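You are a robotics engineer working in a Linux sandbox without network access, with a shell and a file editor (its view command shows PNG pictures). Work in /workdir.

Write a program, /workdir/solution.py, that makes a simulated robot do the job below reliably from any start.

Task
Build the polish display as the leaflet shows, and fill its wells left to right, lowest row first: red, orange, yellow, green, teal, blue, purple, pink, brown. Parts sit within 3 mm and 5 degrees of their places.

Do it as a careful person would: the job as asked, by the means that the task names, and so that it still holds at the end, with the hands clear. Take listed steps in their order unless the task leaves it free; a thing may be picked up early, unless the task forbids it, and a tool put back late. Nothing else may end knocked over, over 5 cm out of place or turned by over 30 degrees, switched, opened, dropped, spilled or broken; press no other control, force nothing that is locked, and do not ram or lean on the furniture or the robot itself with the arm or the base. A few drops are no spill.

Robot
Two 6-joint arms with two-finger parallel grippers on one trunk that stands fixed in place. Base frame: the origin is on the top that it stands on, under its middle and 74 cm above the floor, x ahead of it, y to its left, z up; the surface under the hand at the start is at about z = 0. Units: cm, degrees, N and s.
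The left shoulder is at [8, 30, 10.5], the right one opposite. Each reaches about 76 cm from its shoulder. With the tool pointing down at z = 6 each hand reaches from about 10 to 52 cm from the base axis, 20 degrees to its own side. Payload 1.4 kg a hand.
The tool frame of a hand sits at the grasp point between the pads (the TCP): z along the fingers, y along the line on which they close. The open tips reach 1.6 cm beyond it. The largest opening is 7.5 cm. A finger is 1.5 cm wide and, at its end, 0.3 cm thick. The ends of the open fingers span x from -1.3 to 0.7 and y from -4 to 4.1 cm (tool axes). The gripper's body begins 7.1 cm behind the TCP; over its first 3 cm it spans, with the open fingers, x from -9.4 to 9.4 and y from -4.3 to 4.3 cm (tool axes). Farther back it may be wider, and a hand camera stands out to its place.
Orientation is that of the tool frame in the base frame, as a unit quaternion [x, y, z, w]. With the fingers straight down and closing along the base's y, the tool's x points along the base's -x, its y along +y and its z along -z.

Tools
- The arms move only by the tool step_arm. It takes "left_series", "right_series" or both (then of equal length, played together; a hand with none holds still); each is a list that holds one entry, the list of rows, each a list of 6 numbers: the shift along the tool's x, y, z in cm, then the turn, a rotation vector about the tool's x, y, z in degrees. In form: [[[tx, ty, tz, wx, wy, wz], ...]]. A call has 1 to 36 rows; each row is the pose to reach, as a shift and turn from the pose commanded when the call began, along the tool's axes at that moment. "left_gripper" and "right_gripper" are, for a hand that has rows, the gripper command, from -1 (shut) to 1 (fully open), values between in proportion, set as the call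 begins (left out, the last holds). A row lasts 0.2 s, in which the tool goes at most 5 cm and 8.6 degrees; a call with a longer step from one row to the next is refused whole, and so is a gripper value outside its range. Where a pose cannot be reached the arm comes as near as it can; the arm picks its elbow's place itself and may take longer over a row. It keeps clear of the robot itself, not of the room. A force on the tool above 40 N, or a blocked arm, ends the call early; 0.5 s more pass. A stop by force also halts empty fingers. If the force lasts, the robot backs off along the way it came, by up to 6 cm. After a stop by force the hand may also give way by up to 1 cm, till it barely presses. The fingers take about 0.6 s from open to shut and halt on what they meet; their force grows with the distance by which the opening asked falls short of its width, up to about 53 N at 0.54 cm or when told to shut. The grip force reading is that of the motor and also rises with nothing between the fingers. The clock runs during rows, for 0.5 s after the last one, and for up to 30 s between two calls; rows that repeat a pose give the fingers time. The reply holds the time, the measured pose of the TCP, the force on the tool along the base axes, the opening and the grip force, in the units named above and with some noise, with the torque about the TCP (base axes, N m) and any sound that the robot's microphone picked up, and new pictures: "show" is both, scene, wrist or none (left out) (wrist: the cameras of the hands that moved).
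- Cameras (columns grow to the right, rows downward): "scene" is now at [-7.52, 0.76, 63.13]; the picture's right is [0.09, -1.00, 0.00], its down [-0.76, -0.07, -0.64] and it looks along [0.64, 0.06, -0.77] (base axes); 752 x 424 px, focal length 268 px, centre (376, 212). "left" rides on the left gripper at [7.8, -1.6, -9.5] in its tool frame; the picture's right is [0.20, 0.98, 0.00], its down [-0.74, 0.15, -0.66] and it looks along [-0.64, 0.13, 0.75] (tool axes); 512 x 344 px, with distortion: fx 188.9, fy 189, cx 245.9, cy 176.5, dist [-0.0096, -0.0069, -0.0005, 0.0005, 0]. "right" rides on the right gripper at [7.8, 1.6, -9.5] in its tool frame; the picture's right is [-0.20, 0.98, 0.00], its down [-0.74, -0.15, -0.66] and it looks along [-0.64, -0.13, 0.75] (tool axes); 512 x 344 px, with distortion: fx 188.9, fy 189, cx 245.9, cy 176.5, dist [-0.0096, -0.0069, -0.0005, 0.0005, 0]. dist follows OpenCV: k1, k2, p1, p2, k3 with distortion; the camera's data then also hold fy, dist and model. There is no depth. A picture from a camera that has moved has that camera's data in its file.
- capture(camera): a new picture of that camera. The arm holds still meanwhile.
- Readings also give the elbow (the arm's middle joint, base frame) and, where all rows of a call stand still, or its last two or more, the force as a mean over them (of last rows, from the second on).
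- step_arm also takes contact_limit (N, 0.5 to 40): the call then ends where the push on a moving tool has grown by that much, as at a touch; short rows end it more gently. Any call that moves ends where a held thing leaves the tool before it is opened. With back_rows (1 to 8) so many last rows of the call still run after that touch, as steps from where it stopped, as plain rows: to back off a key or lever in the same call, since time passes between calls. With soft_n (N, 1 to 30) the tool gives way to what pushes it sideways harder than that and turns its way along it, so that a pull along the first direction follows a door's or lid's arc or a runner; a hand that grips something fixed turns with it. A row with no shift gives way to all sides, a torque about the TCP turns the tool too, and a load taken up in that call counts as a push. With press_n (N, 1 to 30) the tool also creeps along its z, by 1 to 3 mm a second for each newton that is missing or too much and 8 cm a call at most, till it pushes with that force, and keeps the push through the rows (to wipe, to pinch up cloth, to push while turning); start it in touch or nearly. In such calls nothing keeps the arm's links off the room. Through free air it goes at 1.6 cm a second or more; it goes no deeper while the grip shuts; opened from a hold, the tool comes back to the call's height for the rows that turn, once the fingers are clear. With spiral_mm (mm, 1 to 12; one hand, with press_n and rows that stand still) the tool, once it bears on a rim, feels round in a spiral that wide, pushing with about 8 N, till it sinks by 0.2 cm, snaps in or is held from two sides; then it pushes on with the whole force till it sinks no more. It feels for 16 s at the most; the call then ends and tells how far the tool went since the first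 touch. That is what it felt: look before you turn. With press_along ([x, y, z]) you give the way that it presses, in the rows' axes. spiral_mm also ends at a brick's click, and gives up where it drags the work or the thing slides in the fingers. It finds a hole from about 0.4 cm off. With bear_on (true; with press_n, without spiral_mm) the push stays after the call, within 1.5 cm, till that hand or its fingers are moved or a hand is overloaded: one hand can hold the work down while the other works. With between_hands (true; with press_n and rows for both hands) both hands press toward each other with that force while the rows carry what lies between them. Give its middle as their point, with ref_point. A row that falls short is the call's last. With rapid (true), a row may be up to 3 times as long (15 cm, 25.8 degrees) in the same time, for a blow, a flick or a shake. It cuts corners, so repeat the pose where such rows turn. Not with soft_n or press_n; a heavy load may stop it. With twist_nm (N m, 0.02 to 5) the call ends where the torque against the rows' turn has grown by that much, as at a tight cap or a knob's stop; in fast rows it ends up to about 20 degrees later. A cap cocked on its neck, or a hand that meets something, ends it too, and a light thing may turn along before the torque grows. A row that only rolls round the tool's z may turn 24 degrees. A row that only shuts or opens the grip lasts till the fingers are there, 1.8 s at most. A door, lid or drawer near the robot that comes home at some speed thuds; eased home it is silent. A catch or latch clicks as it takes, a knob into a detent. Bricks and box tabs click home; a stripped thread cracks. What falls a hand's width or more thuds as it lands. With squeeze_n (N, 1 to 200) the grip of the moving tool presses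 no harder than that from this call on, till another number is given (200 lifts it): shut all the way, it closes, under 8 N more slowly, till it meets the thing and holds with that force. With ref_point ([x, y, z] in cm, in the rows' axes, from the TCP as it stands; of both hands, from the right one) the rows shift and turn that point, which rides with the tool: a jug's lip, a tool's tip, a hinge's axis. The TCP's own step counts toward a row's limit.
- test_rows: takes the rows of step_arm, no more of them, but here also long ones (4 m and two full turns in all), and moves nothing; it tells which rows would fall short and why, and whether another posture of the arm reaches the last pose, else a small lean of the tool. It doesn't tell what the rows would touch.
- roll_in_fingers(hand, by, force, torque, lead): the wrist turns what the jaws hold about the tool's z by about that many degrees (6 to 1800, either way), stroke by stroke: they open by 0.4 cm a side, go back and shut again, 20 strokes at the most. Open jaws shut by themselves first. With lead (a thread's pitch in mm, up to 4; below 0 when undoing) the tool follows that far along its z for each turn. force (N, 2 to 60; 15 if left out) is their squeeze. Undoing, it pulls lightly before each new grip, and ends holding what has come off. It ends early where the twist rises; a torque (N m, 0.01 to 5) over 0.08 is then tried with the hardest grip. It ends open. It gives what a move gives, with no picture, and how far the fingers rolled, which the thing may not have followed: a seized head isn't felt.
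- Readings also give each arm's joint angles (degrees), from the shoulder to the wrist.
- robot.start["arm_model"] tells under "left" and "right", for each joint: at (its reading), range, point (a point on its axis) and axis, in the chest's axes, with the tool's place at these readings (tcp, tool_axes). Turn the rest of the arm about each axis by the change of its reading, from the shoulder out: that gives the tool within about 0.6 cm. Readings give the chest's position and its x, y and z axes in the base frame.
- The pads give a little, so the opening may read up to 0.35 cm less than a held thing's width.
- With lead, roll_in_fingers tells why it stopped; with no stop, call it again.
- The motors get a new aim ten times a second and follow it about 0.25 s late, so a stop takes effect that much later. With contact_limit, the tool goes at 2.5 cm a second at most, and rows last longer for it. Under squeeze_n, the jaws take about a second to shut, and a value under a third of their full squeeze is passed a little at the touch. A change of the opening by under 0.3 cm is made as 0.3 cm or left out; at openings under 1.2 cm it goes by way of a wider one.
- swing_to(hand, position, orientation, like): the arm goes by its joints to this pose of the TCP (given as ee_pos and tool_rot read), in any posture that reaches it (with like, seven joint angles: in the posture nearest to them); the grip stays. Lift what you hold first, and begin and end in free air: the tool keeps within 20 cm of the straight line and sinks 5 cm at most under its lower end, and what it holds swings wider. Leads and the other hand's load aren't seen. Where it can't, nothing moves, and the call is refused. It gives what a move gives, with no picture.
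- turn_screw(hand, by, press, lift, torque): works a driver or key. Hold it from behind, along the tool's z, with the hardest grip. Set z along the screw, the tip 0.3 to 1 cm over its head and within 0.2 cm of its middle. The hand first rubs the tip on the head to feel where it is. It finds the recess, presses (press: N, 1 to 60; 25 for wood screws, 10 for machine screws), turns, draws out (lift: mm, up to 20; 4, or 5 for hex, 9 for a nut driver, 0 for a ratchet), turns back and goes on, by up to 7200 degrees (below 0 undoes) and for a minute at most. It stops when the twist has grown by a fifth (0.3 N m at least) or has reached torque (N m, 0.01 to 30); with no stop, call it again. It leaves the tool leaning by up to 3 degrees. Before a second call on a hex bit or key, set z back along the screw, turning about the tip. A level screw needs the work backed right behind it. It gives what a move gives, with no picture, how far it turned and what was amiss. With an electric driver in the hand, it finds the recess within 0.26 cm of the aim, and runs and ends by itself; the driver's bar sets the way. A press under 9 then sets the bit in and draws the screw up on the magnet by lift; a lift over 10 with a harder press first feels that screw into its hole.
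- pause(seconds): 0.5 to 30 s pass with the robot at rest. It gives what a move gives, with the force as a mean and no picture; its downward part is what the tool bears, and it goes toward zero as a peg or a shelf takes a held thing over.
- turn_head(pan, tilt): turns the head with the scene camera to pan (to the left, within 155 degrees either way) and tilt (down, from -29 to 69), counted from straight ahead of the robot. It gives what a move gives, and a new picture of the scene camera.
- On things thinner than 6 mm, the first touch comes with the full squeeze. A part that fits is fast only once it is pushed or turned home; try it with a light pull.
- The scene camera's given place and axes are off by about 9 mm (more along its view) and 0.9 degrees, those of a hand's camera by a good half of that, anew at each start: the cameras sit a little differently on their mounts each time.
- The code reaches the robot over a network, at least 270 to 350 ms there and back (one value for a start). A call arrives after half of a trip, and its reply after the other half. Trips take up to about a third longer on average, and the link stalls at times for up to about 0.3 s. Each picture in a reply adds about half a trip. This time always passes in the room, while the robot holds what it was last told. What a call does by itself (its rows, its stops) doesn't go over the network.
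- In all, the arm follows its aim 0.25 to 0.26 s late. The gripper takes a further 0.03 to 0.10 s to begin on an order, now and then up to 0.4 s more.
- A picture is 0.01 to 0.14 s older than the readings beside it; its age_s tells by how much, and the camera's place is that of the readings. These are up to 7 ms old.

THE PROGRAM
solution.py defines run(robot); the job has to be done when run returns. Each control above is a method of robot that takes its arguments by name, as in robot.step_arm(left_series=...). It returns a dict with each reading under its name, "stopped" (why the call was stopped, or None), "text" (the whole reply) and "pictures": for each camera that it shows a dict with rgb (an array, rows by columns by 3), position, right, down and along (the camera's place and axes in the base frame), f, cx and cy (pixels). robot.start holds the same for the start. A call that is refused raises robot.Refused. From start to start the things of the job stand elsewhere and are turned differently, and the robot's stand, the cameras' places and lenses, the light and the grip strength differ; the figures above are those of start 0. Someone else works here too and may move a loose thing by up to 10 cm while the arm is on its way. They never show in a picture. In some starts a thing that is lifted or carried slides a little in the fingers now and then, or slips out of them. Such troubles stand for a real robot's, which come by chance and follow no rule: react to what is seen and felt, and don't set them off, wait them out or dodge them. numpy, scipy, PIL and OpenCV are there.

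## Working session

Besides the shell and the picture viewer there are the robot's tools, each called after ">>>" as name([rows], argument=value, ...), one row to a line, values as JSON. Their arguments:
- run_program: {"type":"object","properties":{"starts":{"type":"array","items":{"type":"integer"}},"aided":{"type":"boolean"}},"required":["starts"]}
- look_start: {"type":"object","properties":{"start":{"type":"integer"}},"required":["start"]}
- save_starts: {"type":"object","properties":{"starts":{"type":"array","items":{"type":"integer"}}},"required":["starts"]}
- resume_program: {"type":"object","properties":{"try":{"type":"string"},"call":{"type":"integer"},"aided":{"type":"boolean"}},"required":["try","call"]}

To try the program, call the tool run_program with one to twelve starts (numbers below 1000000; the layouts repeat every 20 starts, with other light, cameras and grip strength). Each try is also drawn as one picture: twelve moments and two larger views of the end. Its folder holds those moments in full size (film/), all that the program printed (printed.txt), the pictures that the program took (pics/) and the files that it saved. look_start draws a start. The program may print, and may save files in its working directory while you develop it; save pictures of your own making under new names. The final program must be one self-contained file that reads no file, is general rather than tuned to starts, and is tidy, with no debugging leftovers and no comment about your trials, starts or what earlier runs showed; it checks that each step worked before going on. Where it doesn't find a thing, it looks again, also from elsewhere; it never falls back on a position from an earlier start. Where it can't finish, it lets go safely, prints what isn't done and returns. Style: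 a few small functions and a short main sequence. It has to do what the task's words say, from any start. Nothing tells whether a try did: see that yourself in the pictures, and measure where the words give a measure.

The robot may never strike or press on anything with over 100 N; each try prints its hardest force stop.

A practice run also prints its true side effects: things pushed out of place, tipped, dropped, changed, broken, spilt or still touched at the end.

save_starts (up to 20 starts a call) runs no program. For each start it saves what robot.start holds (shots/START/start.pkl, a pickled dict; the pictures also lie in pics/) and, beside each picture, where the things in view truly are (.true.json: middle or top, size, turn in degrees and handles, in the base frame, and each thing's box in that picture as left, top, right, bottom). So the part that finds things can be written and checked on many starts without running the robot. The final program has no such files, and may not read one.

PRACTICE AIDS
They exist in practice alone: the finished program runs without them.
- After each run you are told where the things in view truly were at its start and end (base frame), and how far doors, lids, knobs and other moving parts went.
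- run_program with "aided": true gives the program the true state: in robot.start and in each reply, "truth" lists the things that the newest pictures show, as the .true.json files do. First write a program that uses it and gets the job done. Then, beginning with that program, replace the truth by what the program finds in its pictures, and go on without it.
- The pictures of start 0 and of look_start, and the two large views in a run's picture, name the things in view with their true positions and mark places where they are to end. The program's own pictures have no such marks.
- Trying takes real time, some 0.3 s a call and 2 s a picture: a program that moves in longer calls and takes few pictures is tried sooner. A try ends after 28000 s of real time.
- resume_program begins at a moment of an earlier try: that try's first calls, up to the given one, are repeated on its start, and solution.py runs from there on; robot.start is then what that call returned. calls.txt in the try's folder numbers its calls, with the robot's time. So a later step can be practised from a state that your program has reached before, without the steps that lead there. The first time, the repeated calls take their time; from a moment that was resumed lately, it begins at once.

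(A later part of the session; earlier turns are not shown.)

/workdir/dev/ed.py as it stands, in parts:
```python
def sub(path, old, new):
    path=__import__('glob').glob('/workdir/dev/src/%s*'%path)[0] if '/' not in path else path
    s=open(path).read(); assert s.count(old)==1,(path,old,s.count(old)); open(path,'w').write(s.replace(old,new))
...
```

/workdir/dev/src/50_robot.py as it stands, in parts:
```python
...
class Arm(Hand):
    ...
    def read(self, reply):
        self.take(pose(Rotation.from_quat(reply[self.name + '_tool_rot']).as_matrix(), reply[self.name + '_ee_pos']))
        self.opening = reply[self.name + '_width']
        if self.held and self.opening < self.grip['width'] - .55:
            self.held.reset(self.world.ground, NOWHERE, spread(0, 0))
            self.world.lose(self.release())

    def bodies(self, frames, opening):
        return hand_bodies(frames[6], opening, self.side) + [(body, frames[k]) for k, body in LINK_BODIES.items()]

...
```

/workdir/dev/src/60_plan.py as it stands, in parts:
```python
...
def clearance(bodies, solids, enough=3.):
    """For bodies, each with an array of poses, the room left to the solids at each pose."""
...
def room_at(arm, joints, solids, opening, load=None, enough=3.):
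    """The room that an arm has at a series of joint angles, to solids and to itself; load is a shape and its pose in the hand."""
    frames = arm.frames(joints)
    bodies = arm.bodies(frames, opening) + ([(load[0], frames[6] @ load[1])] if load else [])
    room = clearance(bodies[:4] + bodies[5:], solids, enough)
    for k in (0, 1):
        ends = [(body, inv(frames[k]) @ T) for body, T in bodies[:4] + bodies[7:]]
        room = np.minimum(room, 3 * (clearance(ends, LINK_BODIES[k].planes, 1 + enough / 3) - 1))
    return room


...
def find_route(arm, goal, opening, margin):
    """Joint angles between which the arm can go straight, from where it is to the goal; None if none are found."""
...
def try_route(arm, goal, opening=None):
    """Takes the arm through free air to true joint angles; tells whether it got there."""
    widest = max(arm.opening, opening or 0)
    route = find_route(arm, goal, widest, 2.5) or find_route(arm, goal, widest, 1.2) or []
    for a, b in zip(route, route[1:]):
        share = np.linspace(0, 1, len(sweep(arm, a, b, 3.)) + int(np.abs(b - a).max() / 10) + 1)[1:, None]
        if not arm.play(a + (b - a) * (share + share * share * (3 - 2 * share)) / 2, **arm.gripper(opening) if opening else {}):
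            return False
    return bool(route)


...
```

```bash
cd /workdir/dev/src && cat 65_grips* 70_skills*
```

```text
# ---------------------------------------------------------------- choosing grips

APPROACH = shift(z=-np.array([0, .9, 1.8, 2.7, 3.5, 4.7, 6, 7.5, 9]))  # the way between a grip and its stand-off
FINGER_GAP, RELEASE_GAP = .7, .35


def within_reach(arm, series, needed):
    """Series of tool poses, each cut short, after the needed ones, where the arm reaches no farther."""
    for k in range(needed, series.shape[-3]):
        reached = arm.joint_room(arm.solve(series[..., k, :, :])) > 5
        series[..., k, :, :] = np.where(reached[..., None, None], series[..., k, :, :], series[..., k - 1, :, :])
    return series


def approach(arm, tools):
    return within_reach(arm, tools[..., None, :, :] @ APPROACH, 5)


def lift(arm, tools, heights=(2.6, 4)):
    return within_reach(arm, shift(z=np.array(heights)) @ tools[..., None, :, :], 1)


def strain(arm, tools, openings, solids, least=.15, degrees=3.):
    """The cost of candidates, each a series of tool poses; infinite where one is out of reach or has too little room."""
    joints = arm.solve(tools)
    openings, slack = np.broadcast_to(openings, joints.shape[:2]), arm.joint_room(joints).min(1)
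    room = np.where(slack > degrees, 1.5, -9.)
    for k in range(tools.shape[1]):
        ok = room > least
        if ok.any():
            room[ok] = np.minimum(room[ok], room_at(arm, joints[ok, k], solids, openings[ok, k], enough=1.5))
    twist = ((joints[:, 0, 4:] / 80) ** 2).sum(1)
    return np.where(room > least, .6 / np.maximum(room - least + .3, .3) + 8 / np.maximum(slack, 3) + twist, np.inf)


def picking_costs(arm, thing, grips):
    tools, openings = thing.pose() @ grips['pose'], grips['width'] + 2 * FINGER_GAP
    way = approach(arm, tools)
    cost = strain(arm, way, openings[:, None], obstacles(arm, floor=min(TRAY_TOP, thing.lowest()) + .1))
    ok = cost < np.inf
    cost[ok] += strain(arm, lift(arm, tools[ok]), grips['width'][ok, None], obstacles(arm, [thing])) / 4
    # Better a long approach, and fingers that stay above the trays.
    cost -= 3 * clearance(hand_bodies(tools, openings, arm.side), planes(corners(box(400, 400, (-9, TRAY_TOP))))[None], .4)
    return cost + 3 - .2 * norm(way[:, -1, :3, 3] - tools[:, :3, 3], axis=1) + grips['carrying']


def inserting_costs(arm, thing, grips, seat, allowance=0.):
    """The cost of putting a thing on its seat, for each grip and each of its ways in."""
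    own = clearance(hand_bodies(grips['pose'], grips['width'] + 2 * RELEASE_GAP, arm.side), thing.shape.planes)
    ways = arm.world.foot.pose() @ seat @ thing.kind.ways
    cost = np.full((len(grips), len(ways)), np.inf)
    grip, way = np.nonzero(np.tile((own > .15 - allowance) & (grips['inserting'] < np.inf), (len(ways), 1)).T)
    for k in range(ways.shape[1]):
        reached = arm.joint_room(arm.solve(ways[way, k] @ grips['pose'][grip])) > 3 - 10 * allowance
        grip, way = grip[reached], way[reached]
    keys = ways[way] @ grips['pose'][grip, None]
    tools = np.concatenate([approach(arm, keys[:, -1]), keys[:, thing.kind.stops], lift(arm, keys[:, 0], (0, 1.5))], 1)
    widths = grips['width'][grip, None] + 2 * RELEASE_GAP * (np.arange(tools.shape[1]) < len(APPROACH))
    cost[grip, way] = strain(arm, tools, widths, obstacles(arm, [thing]), thing.kind.room - allowance, 3 - 10 * allowance)
    if thing.kind is HEADERS:
        # The arm is stiffer at the end near its wrist, so that end should dip first.
        cost[grip, way] += .3 * ((keys[:, 1] - keys[:, -1]) @ inv(TOOL))[:, 2, 3]
    return cost + grips['inserting'][:, None]


def find_handover(giver, held, thing, costs):
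    """Where the giver, with the grip held, can pass a thing to the other hand in one of the cheapest of its grips.
    Gives the giver's joint angles and the other hand's grip."""
    world, taker = giver.world, giver.world.other(giver)
    order = np.argsort(costs)[:min(300, np.isfinite(costs).sum())]
    grips, costs, room = thing.kind.grips[order], costs[order], 1.5
    for back, retreat in ((0, 0), (2, 0), (4.5, 0), (9, 0), (0, 2), (0, 4.5)) if len(order) else ():
        bodies = hand_bodies(held['pose'] @ shift(z=-retreat), held['width'] + (2 * FINGER_GAP if back == 0 else 0), giver.side)
        solids = np.vstack([body.planes @ inv(T) for body, T in bodies] + [thing.shape.planes] * (retreat == 0))
        bodies = hand_bodies(grips['pose'] @ shift(z=-back), grips['width'] + (2 * FINGER_GAP if retreat == 0 else 0), taker.side)
        room = np.minimum(room, clearance(bodies, solids, 1.5))
    fits = room > (.2 if giver.held else .35)
    if not np.any(fits) or not len(order):
        return None
    grips, costs = grips[fits][:60], (costs + .6 / np.maximum(room, .1))[fits][:60]
    tools = shift(*RANDOM.uniform((16, -14, 12), (40, 14, 34), (5000, 3)).T)
    tools[:, :3, :3] = Rotation.from_quat(RANDOM.normal(size=(5000, 4))).as_matrix()
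    tools = tools[giver.joint_room(giver.solve(tools)) > 8][:500]
    places = tools @ inv(held['pose'])
    slack = np.minimum(taker.joint_room(taker.solve(places[:, None] @ grips['pose'])), giver.joint_room(giver.solve(tools))[:, None])
    total = np.where(slack > 8, costs + 10 / np.maximum(slack, 8) + .04 * tools[:, 2:3, 3], np.inf)
    total[clearance([(thing.shape, places)], world.solids([thing])) < 2.9] = np.inf
    best = np.argsort(total, axis=None)[:min(400, np.isfinite(total).sum())]
    where, which = np.unravel_index(best, total.shape)
    takes, widths = places[where, None] @ grips['pose'][which, None] @ APPROACH, grips['width'][which, None] + 2 * FINGER_GAP
    free = strain(giver, tools[where, None] @ APPROACH[::4], held['width'] + 2 * FINGER_GAP, world.solids([thing]), 1.4)
    free += strain(taker, takes, widths, world.solids([thing]), 1.4)
    for k in np.flatnonzero(free < np.inf)[:40]:
        joints = giver.solve(tools[where[k]])
        if strain(taker, takes[k:k + 1], widths[k], giver.solids(joints, held['width']), .3)[0] < np.inf:
            return joints, grips[which[k]]
    return None


def plan_handover(giver, held, thing, inserting, twice=True):
    """A handover after which the thing can be put in, or else can be handed back so that it can."""
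    taker = giver.world.other(giver)
    plan = find_handover(giver, held, thing, inserting[taker])
    for _ in range(6 if twice and not plan else 0):
        via = find_handover(giver, held, thing, thing.kind.grips['carrying'] + RANDOM.uniform(0, 4, len(thing.kind.grips)))
        if via and find_handover(taker, via[1], thing, inserting[giver]):
            return via
    return plan


def inserting_table(world, thing, seat):
    return {arm: inserting_costs(arm, thing, thing.kind.grips, seat).min(1) for arm in world.arms}


def plan_pick(world, thing, seat):
    """The arm and the grip with which to pick a thing up, where it can the same that put it in; None if no grip fits."""
    grips, inserting = thing.kind.grips, inserting_table(world, thing, seat)
    picking = np.array([picking_costs(arm, thing, grips) for arm in world.arms])
    picking += RANDOM.uniform(0, .05 + .5 * thing.misses, picking.shape)
    total = picking + [inserting[arm] for arm in world.arms]
    if total.min() < np.inf:
        side, index = np.unravel_index(total.argmin(), total.shape)
        return world.arms[side], grips[index]
    best = np.argsort(picking, axis=None)[:np.isfinite(picking).sum()]
    for twice, candidates in ((False, best[:150]), (True, best[:30:3])):
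        for side, index in zip(*np.unravel_index(candidates, picking.shape)):
            if plan_handover(world.arms[side], grips[index], thing, inserting, twice):
                return world.arms[side], grips[index]
    return None


def find_blocker(world, thing, seat):
    """A loose bottle that has to go before a grip fits a thing; None if there is none."""
    bottles = [other for other in world.found() if other.kind is BOTTLES and other.seat is None and other is not thing]
    before, blocker = world.filter.save(), None
    for bottle in sorted(bottles, key=lambda other: norm(other.middle() - thing.middle()))[:5]:
        bottle.local = NOWHERE
        if plan_pick(world, thing, seat):
            blocker = bottle
            break
    world.filter.restore(before)
    return blocker


# ---------------------------------------------------------------- handling the parts

def creep(arm, tool, thing):
    """Takes the open hand straight to a pose at a thing, if the way is free, and stops at a touch."""
    joints = arm.solve(np.array(between(arm.pose(), tool)))
    solids = surroundings(arm, min(TRAY_TOP, thing.lowest()))
    room = room_at(arm, np.vstack([arm.true_joints(), joints]), solids, arm.opening)
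    if arm.joint_room(joints).min() < 0 or room.min() < min(room[0], 0) - .1:
        raise Trouble(f'that grip no longer fits the {thing.name}')
    arm.play(joints, contact_limit=12)


def close_in(arm, thing, grip):
    """Brings the open fingers round a thing, checking on the way that it is still there, and shuts them."""
    world, way = arm.world, arm.solve(approach(arm, thing.pose() @ grip['pose']))
    is_held = thing.parent in world.arms
    make_way(world.other(arm), np.vstack([arm.solids(joints) for joints in way[::4]]))
    travel(arm, way[-1], grip['width'] + 2 * FINGER_GAP)
    stand_off = arm.pose()
    try:
        for step in range(5):
            share, count = world.look(world.arms if is_held else [arm], thing)
            if share < (.35 if step < 2 else .2) and count > 30 and not is_held:
                world.lose(thing)
                raise Trouble(f'the {thing.name} is not where it was')
            tool = thing.pose() @ grip['pose']
            if step == 4 or gap(arm.pose(), tool)[0] < .15:
                break
            creep(arm, tool @ APPROACH[0 if step else 4], thing)
        if gap(arm.pose(), tool)[0] > .5:
            raise Trouble(f'the fingers met something at the {thing.name}')
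        arm.set_opening(0)
        if not -.45 < arm.opening - grip['width'] < .25:
            arm.set_opening(max(arm.opening, grip['width']) + 2 * FINGER_GAP)
            raise Trouble(f'the fingers missed the {thing.name}')
    except Trouble:
        arm.move(stand_off)
        raise


def pick(thing, arm, grip):
    close_in(arm, thing, grip)
    if thing.kind is PANELS and thing.pose()[2, 2] > .9 and not thing.handled:
        arm.world.furniture.append(planes(apply(thing.pose(), corners(RACK))))
    arm.hold(thing, grip)
    if not arm.move(lift(arm, arm.pose())[-1]):
        raise Trouble(f'the {thing.name} is stuck')


def let_go(arm, room):
    arm.release()
    arm.set_opening(arm.grip['width'] + 2 * room)
    arm.move(approach(arm, arm.pose())[-1])


def put_down(arm, n=6000):
    """Sets the held thing on a free spot in front of the foot, upright if it can."""
    world, thing = arm.world, arm.held
    spots = world.foot.pose() @ shift(*RANDOM.uniform((-25, -8, 0), (-12, 8, 0), (n, 3)).T) @ turn(Z, RANDOM.uniform(0, 360, n))
    places = spots @ np.array(thing.kind.rests)[RANDOM.integers(len(thing.kind.rests), size=n)]
    places = places[clearance([(thing.shape, places)], obstacles(arm, floor=-9)) > 1]
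    tools = places @ inv(thing.local)
    cost = strain(arm, np.concatenate([approach(arm, tools), lift(arm, tools)], 1), arm.opening + 2 * FINGER_GAP, obstacles(arm, floor=0), 0)
    if not np.isfinite(cost).any():
        raise Trouble(f'no room to put the {thing.name} down')
    place = places[(cost - 5 * places[:, 2, 2]).argmin()]
    travel(world.other(arm), REST[-arm.side])
    travel(arm, arm.solve(lift(arm, place @ inv(thing.local))[-1]))
    world.look([arm], thing)
    arm.move(shift(z=-.2) @ place @ inv(thing.local), contact_limit=10)
    thing.loosen(spread(.2, 2))
    let_go(arm, FINGER_GAP)


def hand_over(giver, joints, grip):
    thing, taker = giver.held, giver.world.other(giver)
    make_way(taker, np.vstack([giver.solids(joints), thing.shape.planes @ inv(giver.frames(joints)[6] @ thing.local)]))
    travel(giver, joints)
    close_in(taker, thing, grip)
    taker.hold(thing, grip)
    let_go(giver, FINGER_GAP)


def site(world, seat):
    """Where a seat is now: the display sways a little, so it goes by the parts that carry the seat."""
    seated = world.display()[1:]
    carriers = [thing for thing in seated if thing.kind is SHELVES and norm(thing.seat[[0, 2], 3] - seat[[0, 2], 3]) < 1]
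    carriers = carriers or [thing for thing in seated if thing.kind is PANELS and seat[2, 3] > FOOT_TOP]
    offsets = [apply(thing.local @ inv(thing.seat), seat[:3, 3]) - seat[:3, 3] for thing in carriers]
    return world.foot.pose() @ shift(*np.mean(offsets or [(0, 0, 0)], axis=0)) @ seat


def misfit(world, thing, seat):
    """How far a thing's underside is off a seat, sideways and upward, and by how many degrees it is turned."""
    errors = inv(site(world, seat)) @ thing.pose() @ turn(Z, np.arange(0, 360, thing.kind.span))
    error = errors[errors[:, 0, 0].argmax()]
    base = corners(thing.shape.bounds)[::2]
    moves = apply(error, base) - base
    return norm(moves[:, :2], axis=1).max(), moves[:, 2].max(), gap(error, np.eye(4))[1]


def watch(arm, thing, place, keep_clear):
    """Brings an idle arm's camera to where it sees a thing at a place, and the display."""
    world = arm.world
    marks = sorted(world.display()[1:], key=lambda part: norm(part.middle() - place[:3, 3]))[:2] or [world.foot]
    targets = [(thing.shape, place)] + [(t.shape, t.pose()) for t in marks]
    view = find_view(arm, targets, place[:3, 3], np.vstack([world.solids(marks + [thing]), grown(keep_clear, .5)]))
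    if view is not None:
        travel(arm, view)


def line_up(arm, seat, way):
    """Brings the held thing to the beginning of a way into a seat, under the eyes of both hands."""
    world, thing = arm.world, arm.held
    first, dipped, last = site(world, seat) @ way[[0, 1, -1]]
    hover = arm.solve(lift(arm, first @ inv(thing.local), (0, 1.5))[-1])
    swept = np.vstack([arm.solids(hover), arm.solids(arm.solve(last @ inv(thing.local)))])
    make_way(world.other(arm), np.vstack([swept, thing.shape.planes @ inv(first)]))
    travel(arm, hover)
    watch(world.other(arm), thing, dipped, swept)
    arm.align(spread((.2, .05, .2), (1, 2, 1)))
    for step in range(5):
        world.look(world.arms, thing)
        tool = site(world, seat) @ way[0] @ inv(thing.local)
        if step == 4 or step and gap(arm.pose(), tool)[0] < .13:
            break
        arm.move(tool)


def work_in(arm, seat, way):
    """Presses the held thing along a way into a seat, and looks at it."""
    world, thing = arm.world, arm.held
    nudge = shift(*RANDOM.normal(size=2) * min(.1, .05 * thing.misses))
    keys = site(world, seat) @ nudge @ way @ inv(thing.local)
    arm.follow([T for pair in zip(keys, keys[1:]) for T in between(*pair, .25, 1.5)], pressing=True, contact_limit=25)
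    for part in world.display()[1:]:
        part.loosen(spread((0, .1, 0), (.5, 0, 0)) if part.kind is PANELS else spread((0, .15, 0), 0))
    thing.loosen(spread((.15, .03, .15), (1.5, 2.5, 1.5)), arm.pose())
    return world.look(world.arms, thing)[0]


def insert(arm, seat, way):
    """Works the held thing into its seat, and lets go once it is in."""
    world, thing = arm.world, arm.held
    line_up(arm, seat, way)
    work_in(arm, seat, way)
    sideways, upward, _ = misfit(world, thing, seat)
    if sideways > .8 or upward > .55 + max(0, way[-1, 2, 3]):
        arm.move(lift(arm, arm.pose(), (2, 2.7, 3.5))[-1])
        raise Trouble(f'the {thing.name} did not go in')
    let_go(arm, RELEASE_GAP)
    for part in world.display()[1:]:
        part.reset(world.foot, part.seat, seated_doubt(part))
    confirm(world, thing, seat)


def confirm(world, thing, seat):
    """Checks that a thing sits on its seat, and takes it to be there from now on."""
    thing.seat = None
    thing.reset(world.foot, inv(world.foot.pose()) @ site(world, seat), spread(.06, .4))
    for arm in (None, *world.arms):
        if arm:
            watch(arm, thing, thing.pose(), world.other(arm).solids())
        seen = world.look(world.arms, thing, good=.9)[0] > SEEN
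        sideways, upward, degrees = misfit(world, thing, seat)
        if seen and max(sideways, upward) < .28 and degrees < 4:
            thing.seat = seat
            return thing.reset(world.foot, seat, seated_doubt(thing))
    thing.attach(world.ground)
    if not seen:
        world.lose(thing)
    raise Trouble(f'the {thing.name} does not sit right')


def seated_doubt(thing):
    return spread((.03, .03, .02), (.3, .05, .15)) if thing.kind is PANELS else spread((.04, .04 + .005 * thing.seat[2, 3], .02), .3)


def fetch(world, thing, seat):
    """Picks a thing up, or else a bottle that is in its way."""
    plan = plan_pick(world, thing, seat)
    if plan:
        return pick(thing, *plan)
    blocker = find_blocker(world, thing, seat)
    plan = blocker and plan_pick(world, blocker, seat)
    if not plan:
        raise Trouble(f'no grip fits the {thing.name}')
    pick(blocker, *plan)
    raise Trouble(f'the {blocker.name} has to make way for the {thing.name}')


def advance(world, thing, seat):
    """Takes the next step toward getting a thing on its seat."""
    for arm in world.arms:
        if arm.held not in (None, thing):
            put_down(arm)
    arm = thing.parent
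    if arm not in world.arms:
        return fetch(world, thing, seat)
    held = np.array([arm.grip], GRIP)
    held['pose'] = inv(thing.local)
    costs = inserting_costs(arm, thing, held, seat, .2)[0]
    if costs.min() < np.inf:
        return insert(arm, seat, thing.kind.ways[(costs + RANDOM.uniform(0, thing.misses, len(costs))).argmin()])
    plan = plan_handover(arm, held[0], thing, inserting_table(world, thing, seat))
    if plan:
        return hand_over(arm, *plan)
    put_down(arm)
    raise Trouble(f'that grip cannot bring the {thing.name} to its seat')
```

```bash
cd /workdir/dev/src && cat 80_search* 90_main*; cat ../x_dbg.py; cat ../build.sh; cat ../ed.py
```

```text
# ---------------------------------------------------------------- finding the parts

TABLE = box((2, 66), (-62, 76), 0)


class Evidence:
    """A picture in the tones of a thing, with NaN where the robot or a known thing could be taken for it."""

    def __init__(self, world, picture, thing):
        self.picture, camera = picture, picture.camera.pose()
        self.eye, self.to_camera = camera[:3, 3], inv(camera)
        pixels = np.stack(np.meshgrid(*(np.arange(1., n, 4) for n in picture.size)), -1)
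        rays = unit(picture.rays(pixels)) @ camera[:3, :3].T
        ends = self.eye + rays * (self.eye[2] / np.maximum(-rays[:, 2:], .1))
        alike = [t for t in world.found() if t.kind is LEAFLETS or t.tones[0] in TONES or thing.tones[0] not in TONES]
        solids = np.vstack([grown(t.solids(), .2) for t in alike] + [picture.robot()])
        covered = np.concatenate([hidden(self.eye, part, solids) for part in np.array_split(ends, 10)]).reshape(pixels.shape[:2])
        mask = cv2.resize(np.where(covered, np.nan, 0), tuple(picture.size), interpolation=cv2.INTER_NEAREST).astype(np.float32)
        mask[[0, -1]] = mask[:, [0, -1]] = np.nan
        self.images = [cv2.GaussianBlur(np.maximum(picture.tone(tone), .25), (0, 0), .8) + mask for tone in thing.tones]
        self.near_tone = cv2.dilate(np.nan_to_num(self.images[0]), np.ones((7, 7))) - (.85 if thing.tones[0] == 'white' else .6)

    def has_tone(self, points):
        return sample(self.near_tone, self.picture.project(apply(self.to_camera, points))) > 0

    def contrast(self, poses, edges, reach):
        """For each pose of a shape, how clearly its tones end at its edges, from -1 to 1, and the share of them in view."""
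        place, face1, face2, radius, tone, is_rim = edges[:, :3], edges[:, 6:9], edges[:, 9:12], edges[:, 12:13], edges[:, 13], edges[:, 14:15]
        eyes = np.einsum('nji,nj->ni', poses[:, :3, :3], self.eye - poses[:, :3, 3])
        facing1, facing2 = (eyes @ face.T - (place * face).sum(1) - norm(eyes, axis=1)[:, None] * edges[:, 15] for face in (face1, face2))
        shows = np.where(is_rim.T, facing1 > 0, facing1 * facing2 < 0)
        out = np.where(is_rim, face2, .75 * (face1 + face2))
        inner, outer = (self.picture.project(apply(self.to_camera @ poses, place + (radius + s * reach) * out)) for s in (-1, 1))
        steps = np.choose(tone.astype(int), [sample(image, inner) - sample(image, outer) for image in self.images])
        total = shows.sum(1) + 1
        return (np.tanh(4 * np.nan_to_num(steps)) * shows).sum(1) / total, (shows & ~np.isnan(steps)).sum(1) / total


def likeliest_pose(views, thing):
    """The pose on the table at which a thing matches the evidence best."""
    kind, edges = thing.kind, thing.shape.edges
    rests = np.array(kind.rests if thing.handled or kind is BOTTLES else kind.rests[:1])
    yaw, top = (180, TRAY_TOP) if kind.loose else (25, 0)

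    def poses(guesses):
        return shift(*guesses.T[:3]) @ turn(Z, guesses[:, 3]) @ rests[guesses[:, 4].astype(int)]

    def scores(guesses, reach, count):
        some, places = edges[RANDOM.permutation(len(edges))[:count]], poses(guesses)
        clear, in_view = np.sum([view.contrast(places, some, reach) for view in views], axis=0)
        return clear / (in_view + 1) - .02 * (guesses[:, 2] - top / 2) ** 2 - .02 * (guesses[:, 4] >= 1)

    batches = []
    for _ in range(20 * len(rests) if kind.loose else 8):
        guesses = RANDOM.uniform((*TABLE[:2, 0], 0, -yaw, 0), (*TABLE[:2, 1], top, yaw, len(rests)), (20000, 5))
        cores = apply(poses(guesses), thing.shape.balls[:, :3].mean(0, keepdims=True))[:, 0]
        votes = np.sum([view.has_tone(cores) for view in views], axis=0)
        guesses = guesses[votes >= max(1, (votes.max() + 1) // 2)]
        if len(guesses):
            batches.append(guesses[np.argsort(-scores(guesses, .7, 40))[:10 if kind.loose else 30]])
    if not batches:
        return None
    guesses = np.vstack(batches)
    scatter = np.linspace(0, 1.5, 30)[:, None] * (1, 1, .5, 2 / norm(np.ptp(thing.shape.bounds[:2], axis=1)) / DEG, 0)
    for keep, reach, count in ((len(guesses), 0, 200), (120, .7, 70), (50, .6, 120), (20, .5, 200), (8, .4, 300), (4, .4, 400)):
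        tries = guesses[:keep, None] + RANDOM.normal(size=(30, 5))[:30 if reach else 1] * scatter[:30 if reach else 1] * reach
        if kind is SHELVES and reach:
            tries[:, -2:] = guesses[:keep, None]
            tries[:, -2:, :2] += poses(guesses[:keep])[:, None, :2, 1] * np.array(WELL_Y[::2])[:, None]
        score = scores(tries.reshape(-1, 5), reach or .7, count).reshape(len(tries), -1)
        order = np.argsort(-score.max(1))
        guesses = tries[order, score.argmax(1)[order]]
    return poses(guesses)[0]


def detect(world, pictures, thing):
    """Looks for a thing all over some pictures. One picture vouches for a white thing; others need two from different sides."""
    views = [Evidence(world, picture, thing) for picture in pictures]
    T = likeliest_pose(views, thing)
    if T is None:
        return
    middle, witnesses = apply(T, thing.shape.middle), []
    for view in views:
        clear, in_view = np.ravel(view.contrast(T[None], thing.shape.edges, .4))
        if clear > (.5 if thing.kind is SHELVES else .3):
            witnesses.append(view)
    if not witnesses:
        return
    thing.hint, rays = middle, unit(middle - [view.eye for view in witnesses])
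    if thing.tones[0] == 'white' or (rays @ rays.T).min() < np.cos(20 * DEG):
        camera, before = witnesses[-1].picture.camera, world.filter.save()
        thing.reset(camera, inv(camera.pose()) @ T, spread(.6, 4))
        thing.attach(world.ground)
        loose = thing.kind.loose
        lying = thing.doubt(spread((9, 9, .5 if loose else .05), (*thing.kind.slant, 90)), shift(*middle) @ turn(Z, np.arctan2(-T[0, 1], T[1, 1]) / DEG))
        world.filter.tie(thing, world.ground, shift(z=TRAY_TOP / 2 * loose - apply(T, thing.shape.balls[:, :3])[:, 2].min()) @ T, lying)
        thing.found = max(world.fit(view.picture, thing, world.edges_in_view(view.picture, thing), thing.tones) for view in witnesses[::-1]) > SEEN
        if not thing.found or world.clashes(thing):
            world.filter.restore(before)


def peer(arm, spot, pictures):
    """Takes a picture of a spot with a hand's camera, from above and from a new side; None if it can't get there."""
    world = arm.world
    joints = viewpoints(arm, spot, 22, 42, 8000)
    joints = joints[room_at(arm, joints, obstacles(arm), arm.opening) > 2.9]
    if arm.held or not len(joints):
        return None
    eyes = (arm.frames(joints)[6] @ CAMERA_MOUNT[arm.side])[:, :3, 3]
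    rays, earlier = unit(spot - eyes), unit(spot - [picture.camera.pose()[:3, 3] for picture in pictures])
    goal = joints[(np.maximum((rays @ earlier.T).max(1), .85) + .4 * rays[:, 2] + norm(joints - REST[arm.side], axis=1) / 1500).argmin()]
    try:
        make_way(world.other(arm), arm.solids(goal))
        travel(arm, goal)
    except Trouble:
        return None
    world.look([arm])
    return world.pictures[arm]


def overview(world, pan):
    """Takes a picture with the head's camera."""
    world.take(world.robot.turn_head(pan=pan, tilt=55))
    world.observe()
    return world.pictures[world.head]


def search_pictures(world, pictures):
    """Takes pictures from more and more places, mostly of the spots where the missing things seem to be."""
    for arm in world.arms:
        if not arm.held:
            travel(arm, REST[arm.side])
    for pan in (20, -15, 0, 40, -35):
        if len(pictures) < 2 or not world.foot.found:
            yield overview(world, pan)
    if not world.foot.found:
        raise Trouble('the foot is nowhere to be seen')
    for arm in world.arms:
        if not arm.aligned:
            arm.aligned = True
            yield peer(arm, world.foot.middle() + 8 * arm.side * Y, pictures)
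    for attempt in range(12):
        hints = [thing.hint for thing in world.things if not thing.found and thing.hint is not None]
        spot = hints[attempt % len(hints)] if hints and attempt % 3 < 2 else world.foot.middle() + RANDOM.uniform((-20, -50, 2), (15, 45, 2))
        near, far = world.arms[::1 if spot[1] > 0 else -1]
        yield peer(near, spot, pictures) or peer(far, spot, pictures)


def search(world):
    """Looks for the missing things until all are found, or there is nowhere left to look from."""
    pictures, count = [], len(world.filter.blocks)
    try:
        for picture in filter(None, search_pictures(world, pictures)):
            picture.camera = Frame(picture.camera, np.eye(4), spread(0, 0))
            picture.camera.attach(world.ground)
            pictures.append(picture)
            for thing in world.things:
                if not thing.found:
                    detect(world, pictures[:2] + pictures[2:][-4:], thing)
            if world.found() == world.things:
                break
    finally:
        world.filter.truncate(count)
    world.stale = False
    for thing in world.things:
        if thing.kind.loose and thing.parent is world.ground:
            thing.loosen(spread(.2, 1))


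def survey(world):
    """Learns how the hands' cameras sit, lifts the hands out of the way and finds the parts."""
    for arm in world.arms:
        world.calibrate(arm)
    for arm in world.arms:
        arm.move(shift(0, -2 * arm.side, 6) @ arm.pose() @ turn(Y, -20))
    world.surveying = True
    search(world)
    world.surveying = False


# ---------------------------------------------------------------- the job

COLOURS = 'red', 'orange', 'yellow', 'green', 'teal', 'blue', 'purple', 'pink', 'brown'
TRIES = 8


def list_steps(world):
    """The leaflet's steps in their order, each as the parts that can go on a seat, and that seat on the foot."""
    world.add('leaflet', LEAFLETS, 'white')
    world.foot = world.add('foot', FEET, 'white')
    panels = [world.add('side panel', PANELS, 'black') for _ in range(2)]
    shelves = [world.add('shelf', SHELVES, 'white') for _ in range(3)]
    rail, *rows, top = (shift(x, 0, SLOT_FLOOR + height) for _, _, height, x, _, _ in STEPS)
    wells = [row @ shift(0, y, WELL_FLOOR) for row in rows for y in WELL_Y]
    return ([(panels, shift(0, y, SLOT_FLOOR)) for y in (SLOT_Y, -SLOT_Y)] + [(shelves, row) for row in rows]
            + [([world.add('rail', RAILS, 'gold')], rail)]
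            + [([world.add(colour + ' bottle', BOTTLES, colour, 'gold')], well) for colour, well in zip(COLOURS, wells)]
            + [([world.add('header', HEADERS, 'rose')], top)])


def install(world, things, seat):
    """Gets one of these things on the seat, and tries again after each trouble."""
    troubles = 0
    while not any(thing.seat is seat for thing in things):
        loose = [thing for thing in things if thing.seat is None]
        thing = loose[0]
        try:
            if world.stale or not any(thing.found for thing in loose):
                search(world)
            thing = min(loose, key=lambda t: (not t.found, t.parent not in world.arms, t.middle()[1] + 10 * t.misses))
            if not thing.found:
                raise Trouble(f'the {thing.name} is nowhere to be seen')
            advance(world, thing, seat)
        except (Trouble, world.robot.Refused) as trouble:
            thing.misses, troubles = thing.misses + 1, troubles + 1
            if troubles == TRIES:
                raise Trouble(trouble)
            print(f'Trying again: {trouble}.')


def clear_hands(world):
    for arm in world.arms:
        if arm.held:
            put_down(arm)
    for arm in world.arms:
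        travel(arm, REST[arm.side])


def run(robot):
    world = World(robot)
    steps = list_steps(world)
    try:
        survey(world)
        for things, seat in steps:
            install(world, things, seat)
    except (Trouble, robot.Refused) as trouble:
        print(f'Giving up: {trouble}.')
    try:
        clear_hands(world)
    except (Trouble, robot.Refused) as trouble:
        print(f'The hands are not parked: {trouble}.')
    missing = [thing.name for thing in world.things if thing.kind.loose and thing.seat is None]
    print('Not in place: ' + ', '.join(missing) + '.' if missing else 'The display is built and filled.')
# ---- dev only: logging, overlays, recording
import pickle, time
np.set_printoptions(precision=2,suppress=True,linewidth=170)
class Rec:
    """records all replies, so that they can be played again offline"""
    def __init__(s,robot): s.robot=robot; s.start=robot.start; s.Refused=robot.Refused; s.n=0; s.f=open('rec.pkl','wb'); pickle.dump(('start',{},robot.start),s.f); s.truth=robot.start.get('truth') or []; s.last=robot.start
    def __getattr__(s,name):
        def call(**k):
            r=getattr(s.robot,name)(**k); s.n+=1; s.last=r
            if r.get('truth'): s.truth=r['truth']
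            if r['stopped']: say('STOP',r['stopped'][:90])
            pickle.dump((name,k,{a:b for a,b in r.items()} if KEEP else None),s.f); return r
        return call
KEEP=True; W=[None]; LOGF=open('log.txt','w'); T0=time.time()
def say(*a,loud=False):
    t='[%d] '%(W[0].robot.n if W[0] else 0)+' '.join(map(str,a)); LOGF.write(t+'\n'); LOGF.flush()
    if loud: print(t)
def tru(thing):
    key={'side panel':'panel'}.get(thing.name,thing.name.split()[0]+(' gel' if thing.kind is BOTTLES else ''))
    c=[t for t in W[0].robot.truth if key in t['name']]
    if not c: return '-'
    m=thing.middle(); t=min(c,key=lambda t:norm(m-t['centre']))
    return 'T%s y%d t%d d%s t%d'%(t['centre'],t['yaw'],t['tilt'],(m-t['centre']).round(2),np.degrees(np.arccos(np.clip(thing.pose()[2,2],-1,1))))
def st(T): return str((to_step(T)/spread(1,1)).round(2))
_fit=World.fit
def _dfit(self,picture,frame,edges,tones,least=SEEN):
    share=_fit(self,picture,frame,edges,tones,least)
    if len(edges)>=15: picture.__dict__.setdefault('marks',[]).append((getattr(frame,'name','?'),share,frame,edges))
    return share
World.fit=_dfit
def draw(p,name,flip,k=2):
    im=cv2.resize((255*(np.clip(p.rgb[...,::-1],0,255)/255.)**.75).astype(np.uint8),None,fx=k,fy=k,interpolation=cv2.INTER_CUBIC)
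    for _,share,frame,edges in {m[2]:m for m in getattr(p,'marks',[])}.values():
        b=p.project(apply(inv(p.camera.pose())@frame.pose(),edges[:,:3]))
        for q in b: cv2.circle(im,tuple(int(round(v*16)) for v in np.clip((q+.5)*k-.5,-9e3,9e3)),10,(0,0,255) if share>SEEN else (255,0,255),-1,cv2.LINE_AA,4)
    if flip: im=cv2.rotate(im,cv2.ROTATE_180)
    cv2.putText(im,name,(5,22),0,.7,(0,200,0),2); cv2.imwrite('d'+name+'.jpg',im,[1,88])
def dump(w):
    for key,p in w.pictures.items():
        draw(p,'%03d_%s'%(w.robot.n,getattr(key,'name','scene')),key is not w.head)
        say('  see',getattr(key,'name','scene'),' '.join('%s %.2f'%(m[0].split()[0][:4],m[1]) for m in getattr(p,'marks',[])))
_look=World.look
def _dlook(self,arms,target=None,good=.7):
    r=_look(self,arms,target,good); dump(self)
    if target: say('   target',target.name,np.round(r,2),tru(target))
    return r
World.look=_dlook
_wi=World.__init__
def _dwi(self,robot): _wi(self,Rec(robot)); W[0]=self
World.__init__=_dwi
_det=detect
def detect(world,pictures,thing):
    t0=time.time(); _det(world,pictures,thing)
    say('  detect',thing.name,'FOUND '+tru(thing) if thing.found else 'hint %s'%thing.hint,' '.join('%.2f/%.2f'%v for v in getattr(thing,'log',[])),'%.1fs'%(time.time()-t0))
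    if thing.found:
        for key,p in world.pictures.items(): draw(p,'%03d_%s'%(world.robot.n,getattr(key,'name','scene')),key is not world.head)
def gname(g): G=g['pose']; return '%s%.1f/%d@(%.1f,%.1f,%.1f)'%('' if g['flat'] else 'c',g['width'],round(np.degrees(np.arccos(np.clip(-G[2,2],-1,1)))),*G[:3,3])
def wrap(name,before,after=None):
    f=globals()[name]
    def g(*a,**k):
        if before: say(name,before(*a,**k))
        t0=time.time()
        try: r=f(*a,**k)
        except Trouble as e: say('  !!',name,e); raise
        if after: say('  ->',name,after(r,*a,**k),'%.0fs'%(time.time()-t0))
        return r
    globals()[name]=g
if 'close_in' in globals():
    wrap('close_in',lambda arm,thing,grip:'%s %s %s'%(arm.name,thing.name,gname(grip)),lambda r,arm,thing,grip:'w %.2f err %s %s'%(arm.opening,st(inv(grip['pose'])@inv(thing.pose())@arm.pose()),tru(thing)))
    wrap('insert',lambda arm,seat,way:'%s %s'%(arm.name,arm.held.name))
    wrap('misfit',None,lambda r,world,thing,seat:'%s %s %s'%(np.round(r,2),st(inv(seat)@inv(world.foot.pose())@thing.pose()),tru(thing)))
    wrap('plan_pick',None,lambda r,*a:r and r[0].name+' '+gname(r[1]))
    wrap('hand_over',lambda giver,joints,grip:'%s %s'%(giver.name,joints.round(0)))
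    wrap('confirm',None,lambda r,*a:'OK'); wrap('put_down',lambda arm:arm.name)
    def print(*a): say(*a,loud=False); __builtins__['print'](('[%d] '%W[0].robot.n)+' '.join(map(str,a))) if isinstance(__builtins__,dict) else __builtins__.print(('[%d] '%W[0].robot.n)+' '.join(map(str,a)))
    _run=run
    def run(robot):
        try: _run(robot)
        finally:
            print('seated',sum(t.seat is not None for t in W[0].things),'misses',sum(t.misses for t in W[0].things),'clock',W[0].robot.last.get('clock'),'real %.0f'%(time.time()-T0),'MB',__import__('resource').getrusage(0).ru_maxrss//1024)
            if KEEP: save()
# ---- event script for offline replay of the estimator
import io
EV=[]; DEPTH=[0]
KINDS=dict(LEAFLETS=LEAFLETS,FEET=FEET,PANELS=PANELS,SHELVES=SHELVES,RAILS=RAILS,HEADERS=HEADERS,BOTTLES=BOTTLES)
def objs(w): return [w,w.ground,w.neck,w.head,w.filter,w.robot]+[x for a in w.arms for x in (a,a.stand,a.mount,a.camera)]+w.things
def enc(x):
    w=W[0]
    for i,o in enumerate(objs(w)):
        if o is x: return ('@obj',i)
    for n,k in KINDS.items():
        if x is k: return ('@kind',n)
        if x is k.shape: return ('@shape',n)
    if isinstance(x,Picture): return None
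    if isinstance(x,dict): return {a:enc(b) for a,b in x.items() if a not in ('pictures','blocks')}
    if isinstance(x,(list,tuple)): return type(x)(enc(b) for b in x)
    return x.copy() if isinstance(x,(np.ndarray,np.void)) else x
def snapshot(): w=W[0]; EV.append(('snap',w.robot.n,[enc(vars(o)) if o is not w.robot else None for o in objs(w)]))
def spy(cls,name):
    f=getattr(cls,name)
    def g(self,*a,**k):
        if not DEPTH[0] and W[0] and W[0].things and not W[0].surveying:
            EV.append((name,W[0].robot.n,enc(self),() if name=='take' else enc(a),enc(k),[t.seat for t in W[0].things]))
        DEPTH[0]+=1
        try: return f(self,*a,**k)
        finally: DEPTH[0]-=1
    setattr(cls,name,g)
for c,names in ((World,'take observe lose'),(Arm,'hold align release shake'),(Frame,'loosen reset attach')):
    for n in names.split(): spy(c,n)
_search=search
def search(world):
    say('search'); DEPTH[0]+=1
    try: _search(world)
    finally: DEPTH[0]-=1; snapshot()
def save(): W[0].robot.f.flush(); pickle.dump(EV,open('events.pkl','wb'))
def header_truth(w):
    t=_header_truth(w)
    if not t:
        for a in w.arms:
            if not a.held: travel(a,REST[a.side])
    return t or _header_truth(w)
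def _header_truth(w):
    h=w.things[-1]; d=h.middle()-w.neck.place[:3,3]; f=w.__dict__.get('f_') or w.robot.robot.turn_head(pan=0,tilt=10)['pictures']['scene']['f']; w.f_=f
    r=w.robot.robot.turn_head(pan=float(np.degrees(np.arctan2(d[1],d[0]))),tilt=float(np.degrees(np.arctan2(-d[2],norm(d[:2]))-np.arctan(212/f))+4.5))
    return [t for t in r.get('truth',[]) if 'header' in t['name']]
#!/bin/bash
# build.sh [extra files] -> solution.py
cd /workdir; cat dev/src/*.py "$@" > solution.py; python3 -c "import ast;ast.parse(open('solution.py').read())"
def sub(path, old, new):
    path=__import__('glob').glob('/workdir/dev/src/%s*'%path)[0] if '/' not in path else path
    s=open(path).read(); assert s.count(old)==1,(path,old,s.count(old)); open(path,'w').write(s.replace(old,new))
def block(path, first, upto, new):
    """replace from the text `first` up to (not including) the text `upto` (None = end)"""
    path=__import__('glob').glob('/workdir/dev/src/%s*'%path)[0] if '/' not in path else path
    s=open(path).read(); assert s.count(first)==1,(path,first,s.count(first)); a=s.index(first); b=s.index(upto,a+1) if upto else len(s)
    open(path,'w').write(s[:a]+new+s[b:])
```

```bash
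cd /workdir && cp -r dev/src dev/src_041 && cat > /tmp/e.py <<'EOF'
exec(open('/workdir/dev/ed.py').read())
sub('60',"""    room = clearance(bodies[:4] + bodies[5:], solids, enough)
""","""    # The upper arm's place is surer, so it needs less room.
    room = np.minimum(clearance(bodies[:4] + bodies[6:], solids, enough), 3 * clearance(bodies[5:6], solids, enough / 3))
""")
sub('60',"""    route = find_route(arm, goal, widest, 2.5) or find_route(arm, goal, widest, 1.2) or []
""","""    route = next(filter(None, (find_route(arm, goal, widest, margin) for margin in (2.5, 1.2, .6))), [])
""")
EOF
python3 /tmp/e.py && cat dev/t58.py && python3 dev/t58.py 041_start26 34
```

```text
exec(open('/workdir/dev/rp.py').read())
s=open('/workdir/dev/why.py').read(); exec(s[s.index('BN='):s.index('def go(')])
for w,n,t,r in replay(sys.argv[1],0,int(sys.argv[2])): pass
for a in w.arms:
    print(a.name,explain(a,a.true_joints(),a.opening,load_of(a)),a.joint_room(a.true_joints()),a.opening)
    if not a.held:
        for m in (2.5,1.2): t0=time.time(); r=find_route(a,REST[a.side],a.opening,m); print(m,r and np.round(r),time.time()-t0)
left (array([-34., -14.,  22., -39.,  26.,  25.]), [(2.76, 'load', 'foot1'), (3.0, 'cam', 'blue bottle13'), (3.0, 'cam', 'brown bottle16')]) 49.2326775434543 0.73
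right (array([-49., -21.,  19.,   5.,   7.,  79.]), [(1.43, 'upper', 'brown bottle16'), (3.0, 'cam', 'blue bottle13'), (3.0, 'cam', 'brown bottle16')]) 9.112440187350662 7.49
2.5 [[-49. -21.  19.   5.   7.  79.]
 [-20. -25. -15. -35.   0.   0.]] 0.009364604949951172
 from (array([-49., -21.,  19.,   5.,   7.,  79.]), [(1.43, 'upper', 'brown bottle16'), (3.0, 'cam', 'blue bottle13'), (3.0, 'cam', 'brown bottle16')]) 
 to (array([-20., -25., -15., -35.,   0.,   0.]), [(1.38, 'upper', 'brown bottle16'), (3.0, 'cam', 'blue bottle13'), (3.0, 'cam', 'brown bottle16')]) 
 other [-34. -14.  22. -39.  26.  25.]
1.2 None 1.0573575496673584
```

```bash
cd /workdir && cat dev/t57.py; cat dev/lg.sh; cat dev/rp.py; cat dev/dump.py dev/state.py dev/x_resume.py; ls runs | tail -20; du -sh runs; df -h . | tail -1
```

```text
# crops of the ends of header / rail from the underside and the top, over replays
exec(open('/workdir/dev/rp.py').read())
ims={}
for run in sys.argv[1:]:
    for w,n,t,r in replay(run):
        if t is None or t.kind not in (HEADERS,RAILS): continue
        for key,p in w.pictures.items():
            C=p.camera.pose(); T=t.pose(); h=t.shape.bounds[2,1]
            for face,z,s in (('bot',0,-1),('top',h,1)):
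                for y in (-8.8,8.8):
                    P=apply(T,[(0,y,z)]); v=unit(C[:3,3]-P[0]); c=s*v@T[:3,2]; pc=apply(inv(C),P)
                    if c<.3 or not p.contains(pc,25)[0] or hidden(C[:3,3],P,p.robot())[0]: continue
                    u=p.project(pc)[0].round().astype(int); im=canvas(p.rgb[u[1]-20:u[1]+20,u[0]-20:u[0]+20],3)
                    cv2.putText(im,'%s%.1f d%d'%(face,c,norm(pc)),(1,12),0,.4,(0,255,0),1); ims.setdefault((t.name,face),[]).append(im)
out=[]
for k,v in ims.items(): print(k,len(v)); v=[v[i] for i in np.linspace(0,len(v)-1,24).astype(int)]; out+=v
grid(out,12)
#!/bin/bash
# lg.sh RUN from to [all]
if [ -z "$4" ]; then F="detect\|  see\|   target"; else F="detect"; fi
grep -v "$F" /workdir/runs/$1/log.txt | awk -F'[][]' -v a=$2 -v b=$3 '$2>=a && $2<=b' | cut -c1-200
# offline replay of the estimator: exec this, then  for w,n,target,res in replay('026_start4'): ...
exec(open('/workdir/dev/lib.py').read()); exec(open('/workdir/dev/state.py').read())
class Dummy:
    def __init__(s,start): s.start=start
_fit=World.fit
def _dfit(self,picture,frame,edges,tones,least=SEEN):
    share=_fit(self,picture,frame,edges,tones,least)
    if len(edges)>=15: picture.__dict__.setdefault('marks',[]).append((getattr(frame,'name','?'),share,frame,edges))
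    return share
World.fit=_dfit
def overlay(p,name='',k=2,flip=True):
    im=cv2.resize((255*(np.clip(p.rgb[...,::-1],0,255)/255.)**.75).astype(np.uint8),None,fx=k,fy=k,interpolation=cv2.INTER_CUBIC)
    for _,share,frame,edges in {m[2]:m for m in getattr(p,'marks',[])}.values():
        b=p.project(apply(inv(p.camera.pose())@frame.pose(),edges[:,:3]))
        for q in b: cv2.circle(im,tuple(int(round(v*16)) for v in np.clip((q+.5)*k-.5,-9e3,9e3)),10,(0,0,255) if share>SEEN else (255,0,255),-1,cv2.LINE_AA,4)
    if flip: im=cv2.rotate(im,cv2.ROTATE_180)
    cv2.putText(im,name,(5,22),0,.7,(0,200,0),2); return im
def shares(w): return ' | '.join(getattr(k,'name','scene')[0]+': '+' '.join('%s %.2f'%(m[0][:4],m[1]) for m in getattr(p,'marks',[])) for k,p in w.pictures.items())
def load_run(run):
    d=glob.glob('/workdir/runs/'+run+'*')[0]
    f=open(d+'/rec.pkl','rb'); L=pickle.load(f)
    if isinstance(L,tuple):
        L=[L]
        try:
            while True: L.append(pickle.load(f))
        except Exception: pass
    return L,pickle.load(open(d+'/events.pkl','rb'))
def replay(run,first=0,last=9999,before=None):
    """yields after each observe; w.truth is the newest truth"""
    L,EV=load_run(run); w=World(Dummy(L[0][2])); w.steps=list_steps(w); w.L=L; w.truth=[]
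    at=max([i for i,e in enumerate(EV) if e[0]=='snap' and e[1]<=first] or [0])
    for e in EV[at:]:
        if e[1]>last: break
        if e[0]=='snap': set_state(w,e[2]); continue
        name,n,o,a,k,seats=e; o,a,k=dec(w,o),dec(w,a),dec(w,k)
        for t,s in zip(w.things,seats): t.seat=s
        if name=='take':
            w.take(L[n][2]); w.truth=L[n][2].get('truth') or w.truth; continue
        if name=='release' and not o.held: continue
        if name=='observe' and before: before(w,n,a)
        r=getattr(o,name)(*a,**k)
        if name=='observe': yield w,n,a[0] if a else None,r
    w.done=True; yield w,-1,None,None
def true_of(w,thing,truth=None):
    key={'side panel':'panel'}.get(thing.name,thing.name.split()[0]+(' gel' if thing.kind is BOTTLES else ''))
    return min((t for t in truth or w.truth if key in t['name']),key=lambda t:norm(thing.middle()-t['centre']),default=None)
def error(w,thing):
    """error of the centre (foot axes) and the yaw, relative to the foot"""
    t=true_of(w,thing); f=true_of(w,w.foot) or true_of(w,w.foot,w.L[0][2]['truth'])
    if t is None or norm(thing.middle()-t['centre'])>4: return None
    F=shift(*f['centre'])@turn(Z,f['yaw']+90)@shift(z=-.9); E=inv(w.foot.pose())@thing.pose()
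    d=apply(E,thing.shape.middle)-apply(inv(F),t['centre'])
    yaw=np.degrees(np.arctan2(-E[0,1],E[1,1]))-(t['yaw']-f['yaw'])
    return np.r_[d,(yaw+45)%90-45,np.degrees(np.arccos(np.clip(E[2,2],-1,1)))-t['tilt']]
# dump.py RUN CALL -> /workdir/state.pkl
exec(open('/workdir/dev/rp.py').read())
for w,n,t,r in replay(sys.argv[1],0,int(sys.argv[2])): pass
pickle.dump(get_state(w),open('/workdir/state_%s_%s.pkl'%(sys.argv[1],sys.argv[2]),'wb')); print([(t.name,t.seat is not None) for t in w.things if t.kind.loose and t.seat is None],[a.held and a.held.name for a in w.arms])
# ---- dev only: restoring a World from a snapshot (needs src)
import pickle
KINDS=dict(LEAFLETS=LEAFLETS,FEET=FEET,PANELS=PANELS,SHELVES=SHELVES,RAILS=RAILS,HEADERS=HEADERS,BOTTLES=BOTTLES)
def objs(w): return [w,w.ground,w.neck,w.head,w.filter,w.robot]+[x for a in w.arms for x in (a,a.stand,a.mount,a.camera)]+w.things
def enc_(w,x):
    for i,o in enumerate(objs(w)):
        if o is x: return ('@obj',i)
    for n,k in KINDS.items():
        if x is k: return ('@kind',n)
        if x is k.shape: return ('@shape',n)
    if isinstance(x,Picture): return None
    if isinstance(x,dict): return {a:enc_(w,b) for a,b in x.items() if a not in ('pictures','blocks','lens')}
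    if isinstance(x,(list,tuple)): return type(x)(enc_(w,b) for b in x)
    return x.copy() if isinstance(x,(np.ndarray,np.void)) else x
def dec(w,x):
    if isinstance(x,tuple) and len(x)==2 and isinstance(x[0],str) and x[0][:1]=='@':
        return objs(w)[x[1]] if x[0]=='@obj' else KINDS[x[1]] if x[0]=='@kind' else KINDS[x[1]].shape
    if isinstance(x,dict): return {a:dec(w,b) for a,b in x.items() if a!='lens'}
    if isinstance(x,(list,tuple)): return type(x)(dec(w,b) for b in x)
    return x.copy() if isinstance(x,np.ndarray) else x
def get_state(w): return [enc_(w,vars(o)) if o is not w.robot else None for o in objs(w)]
def set_state(w,S):
    D=[dec(w,s) for s in S]
    for o,d in zip(objs(w),D):
        if d is not None: vars(o).update(d)
# ---- dev only: start from a dumped state
def resumed(robot,path):
    w=World(robot); steps=list_steps(w); set_state(w,pickle.load(open(path,'rb'))); w.surveying=False
    for things,seat in steps:
        for t in things:
            if t.seat is not None and np.allclose(t.seat,seat): t.seat=seat
    for a in w.arms: a.read(robot.start); a.command=a.reading; a.free_moves=0; a.pressing=False
    snapshot(); w.look(w.arms); return w,steps
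031_start9
032_start9
033_start9
034_start9
035_start9
036_start9
037_start9
038_start7
039_start13
039_start14
039_start16
039_start18
040_start20
040_start21
040_start23
040_start25
041_start26
041_start30
041_start31
041_start32
6.3G	runs
/dev/vda        252G  7.8G   74G  10% /
```

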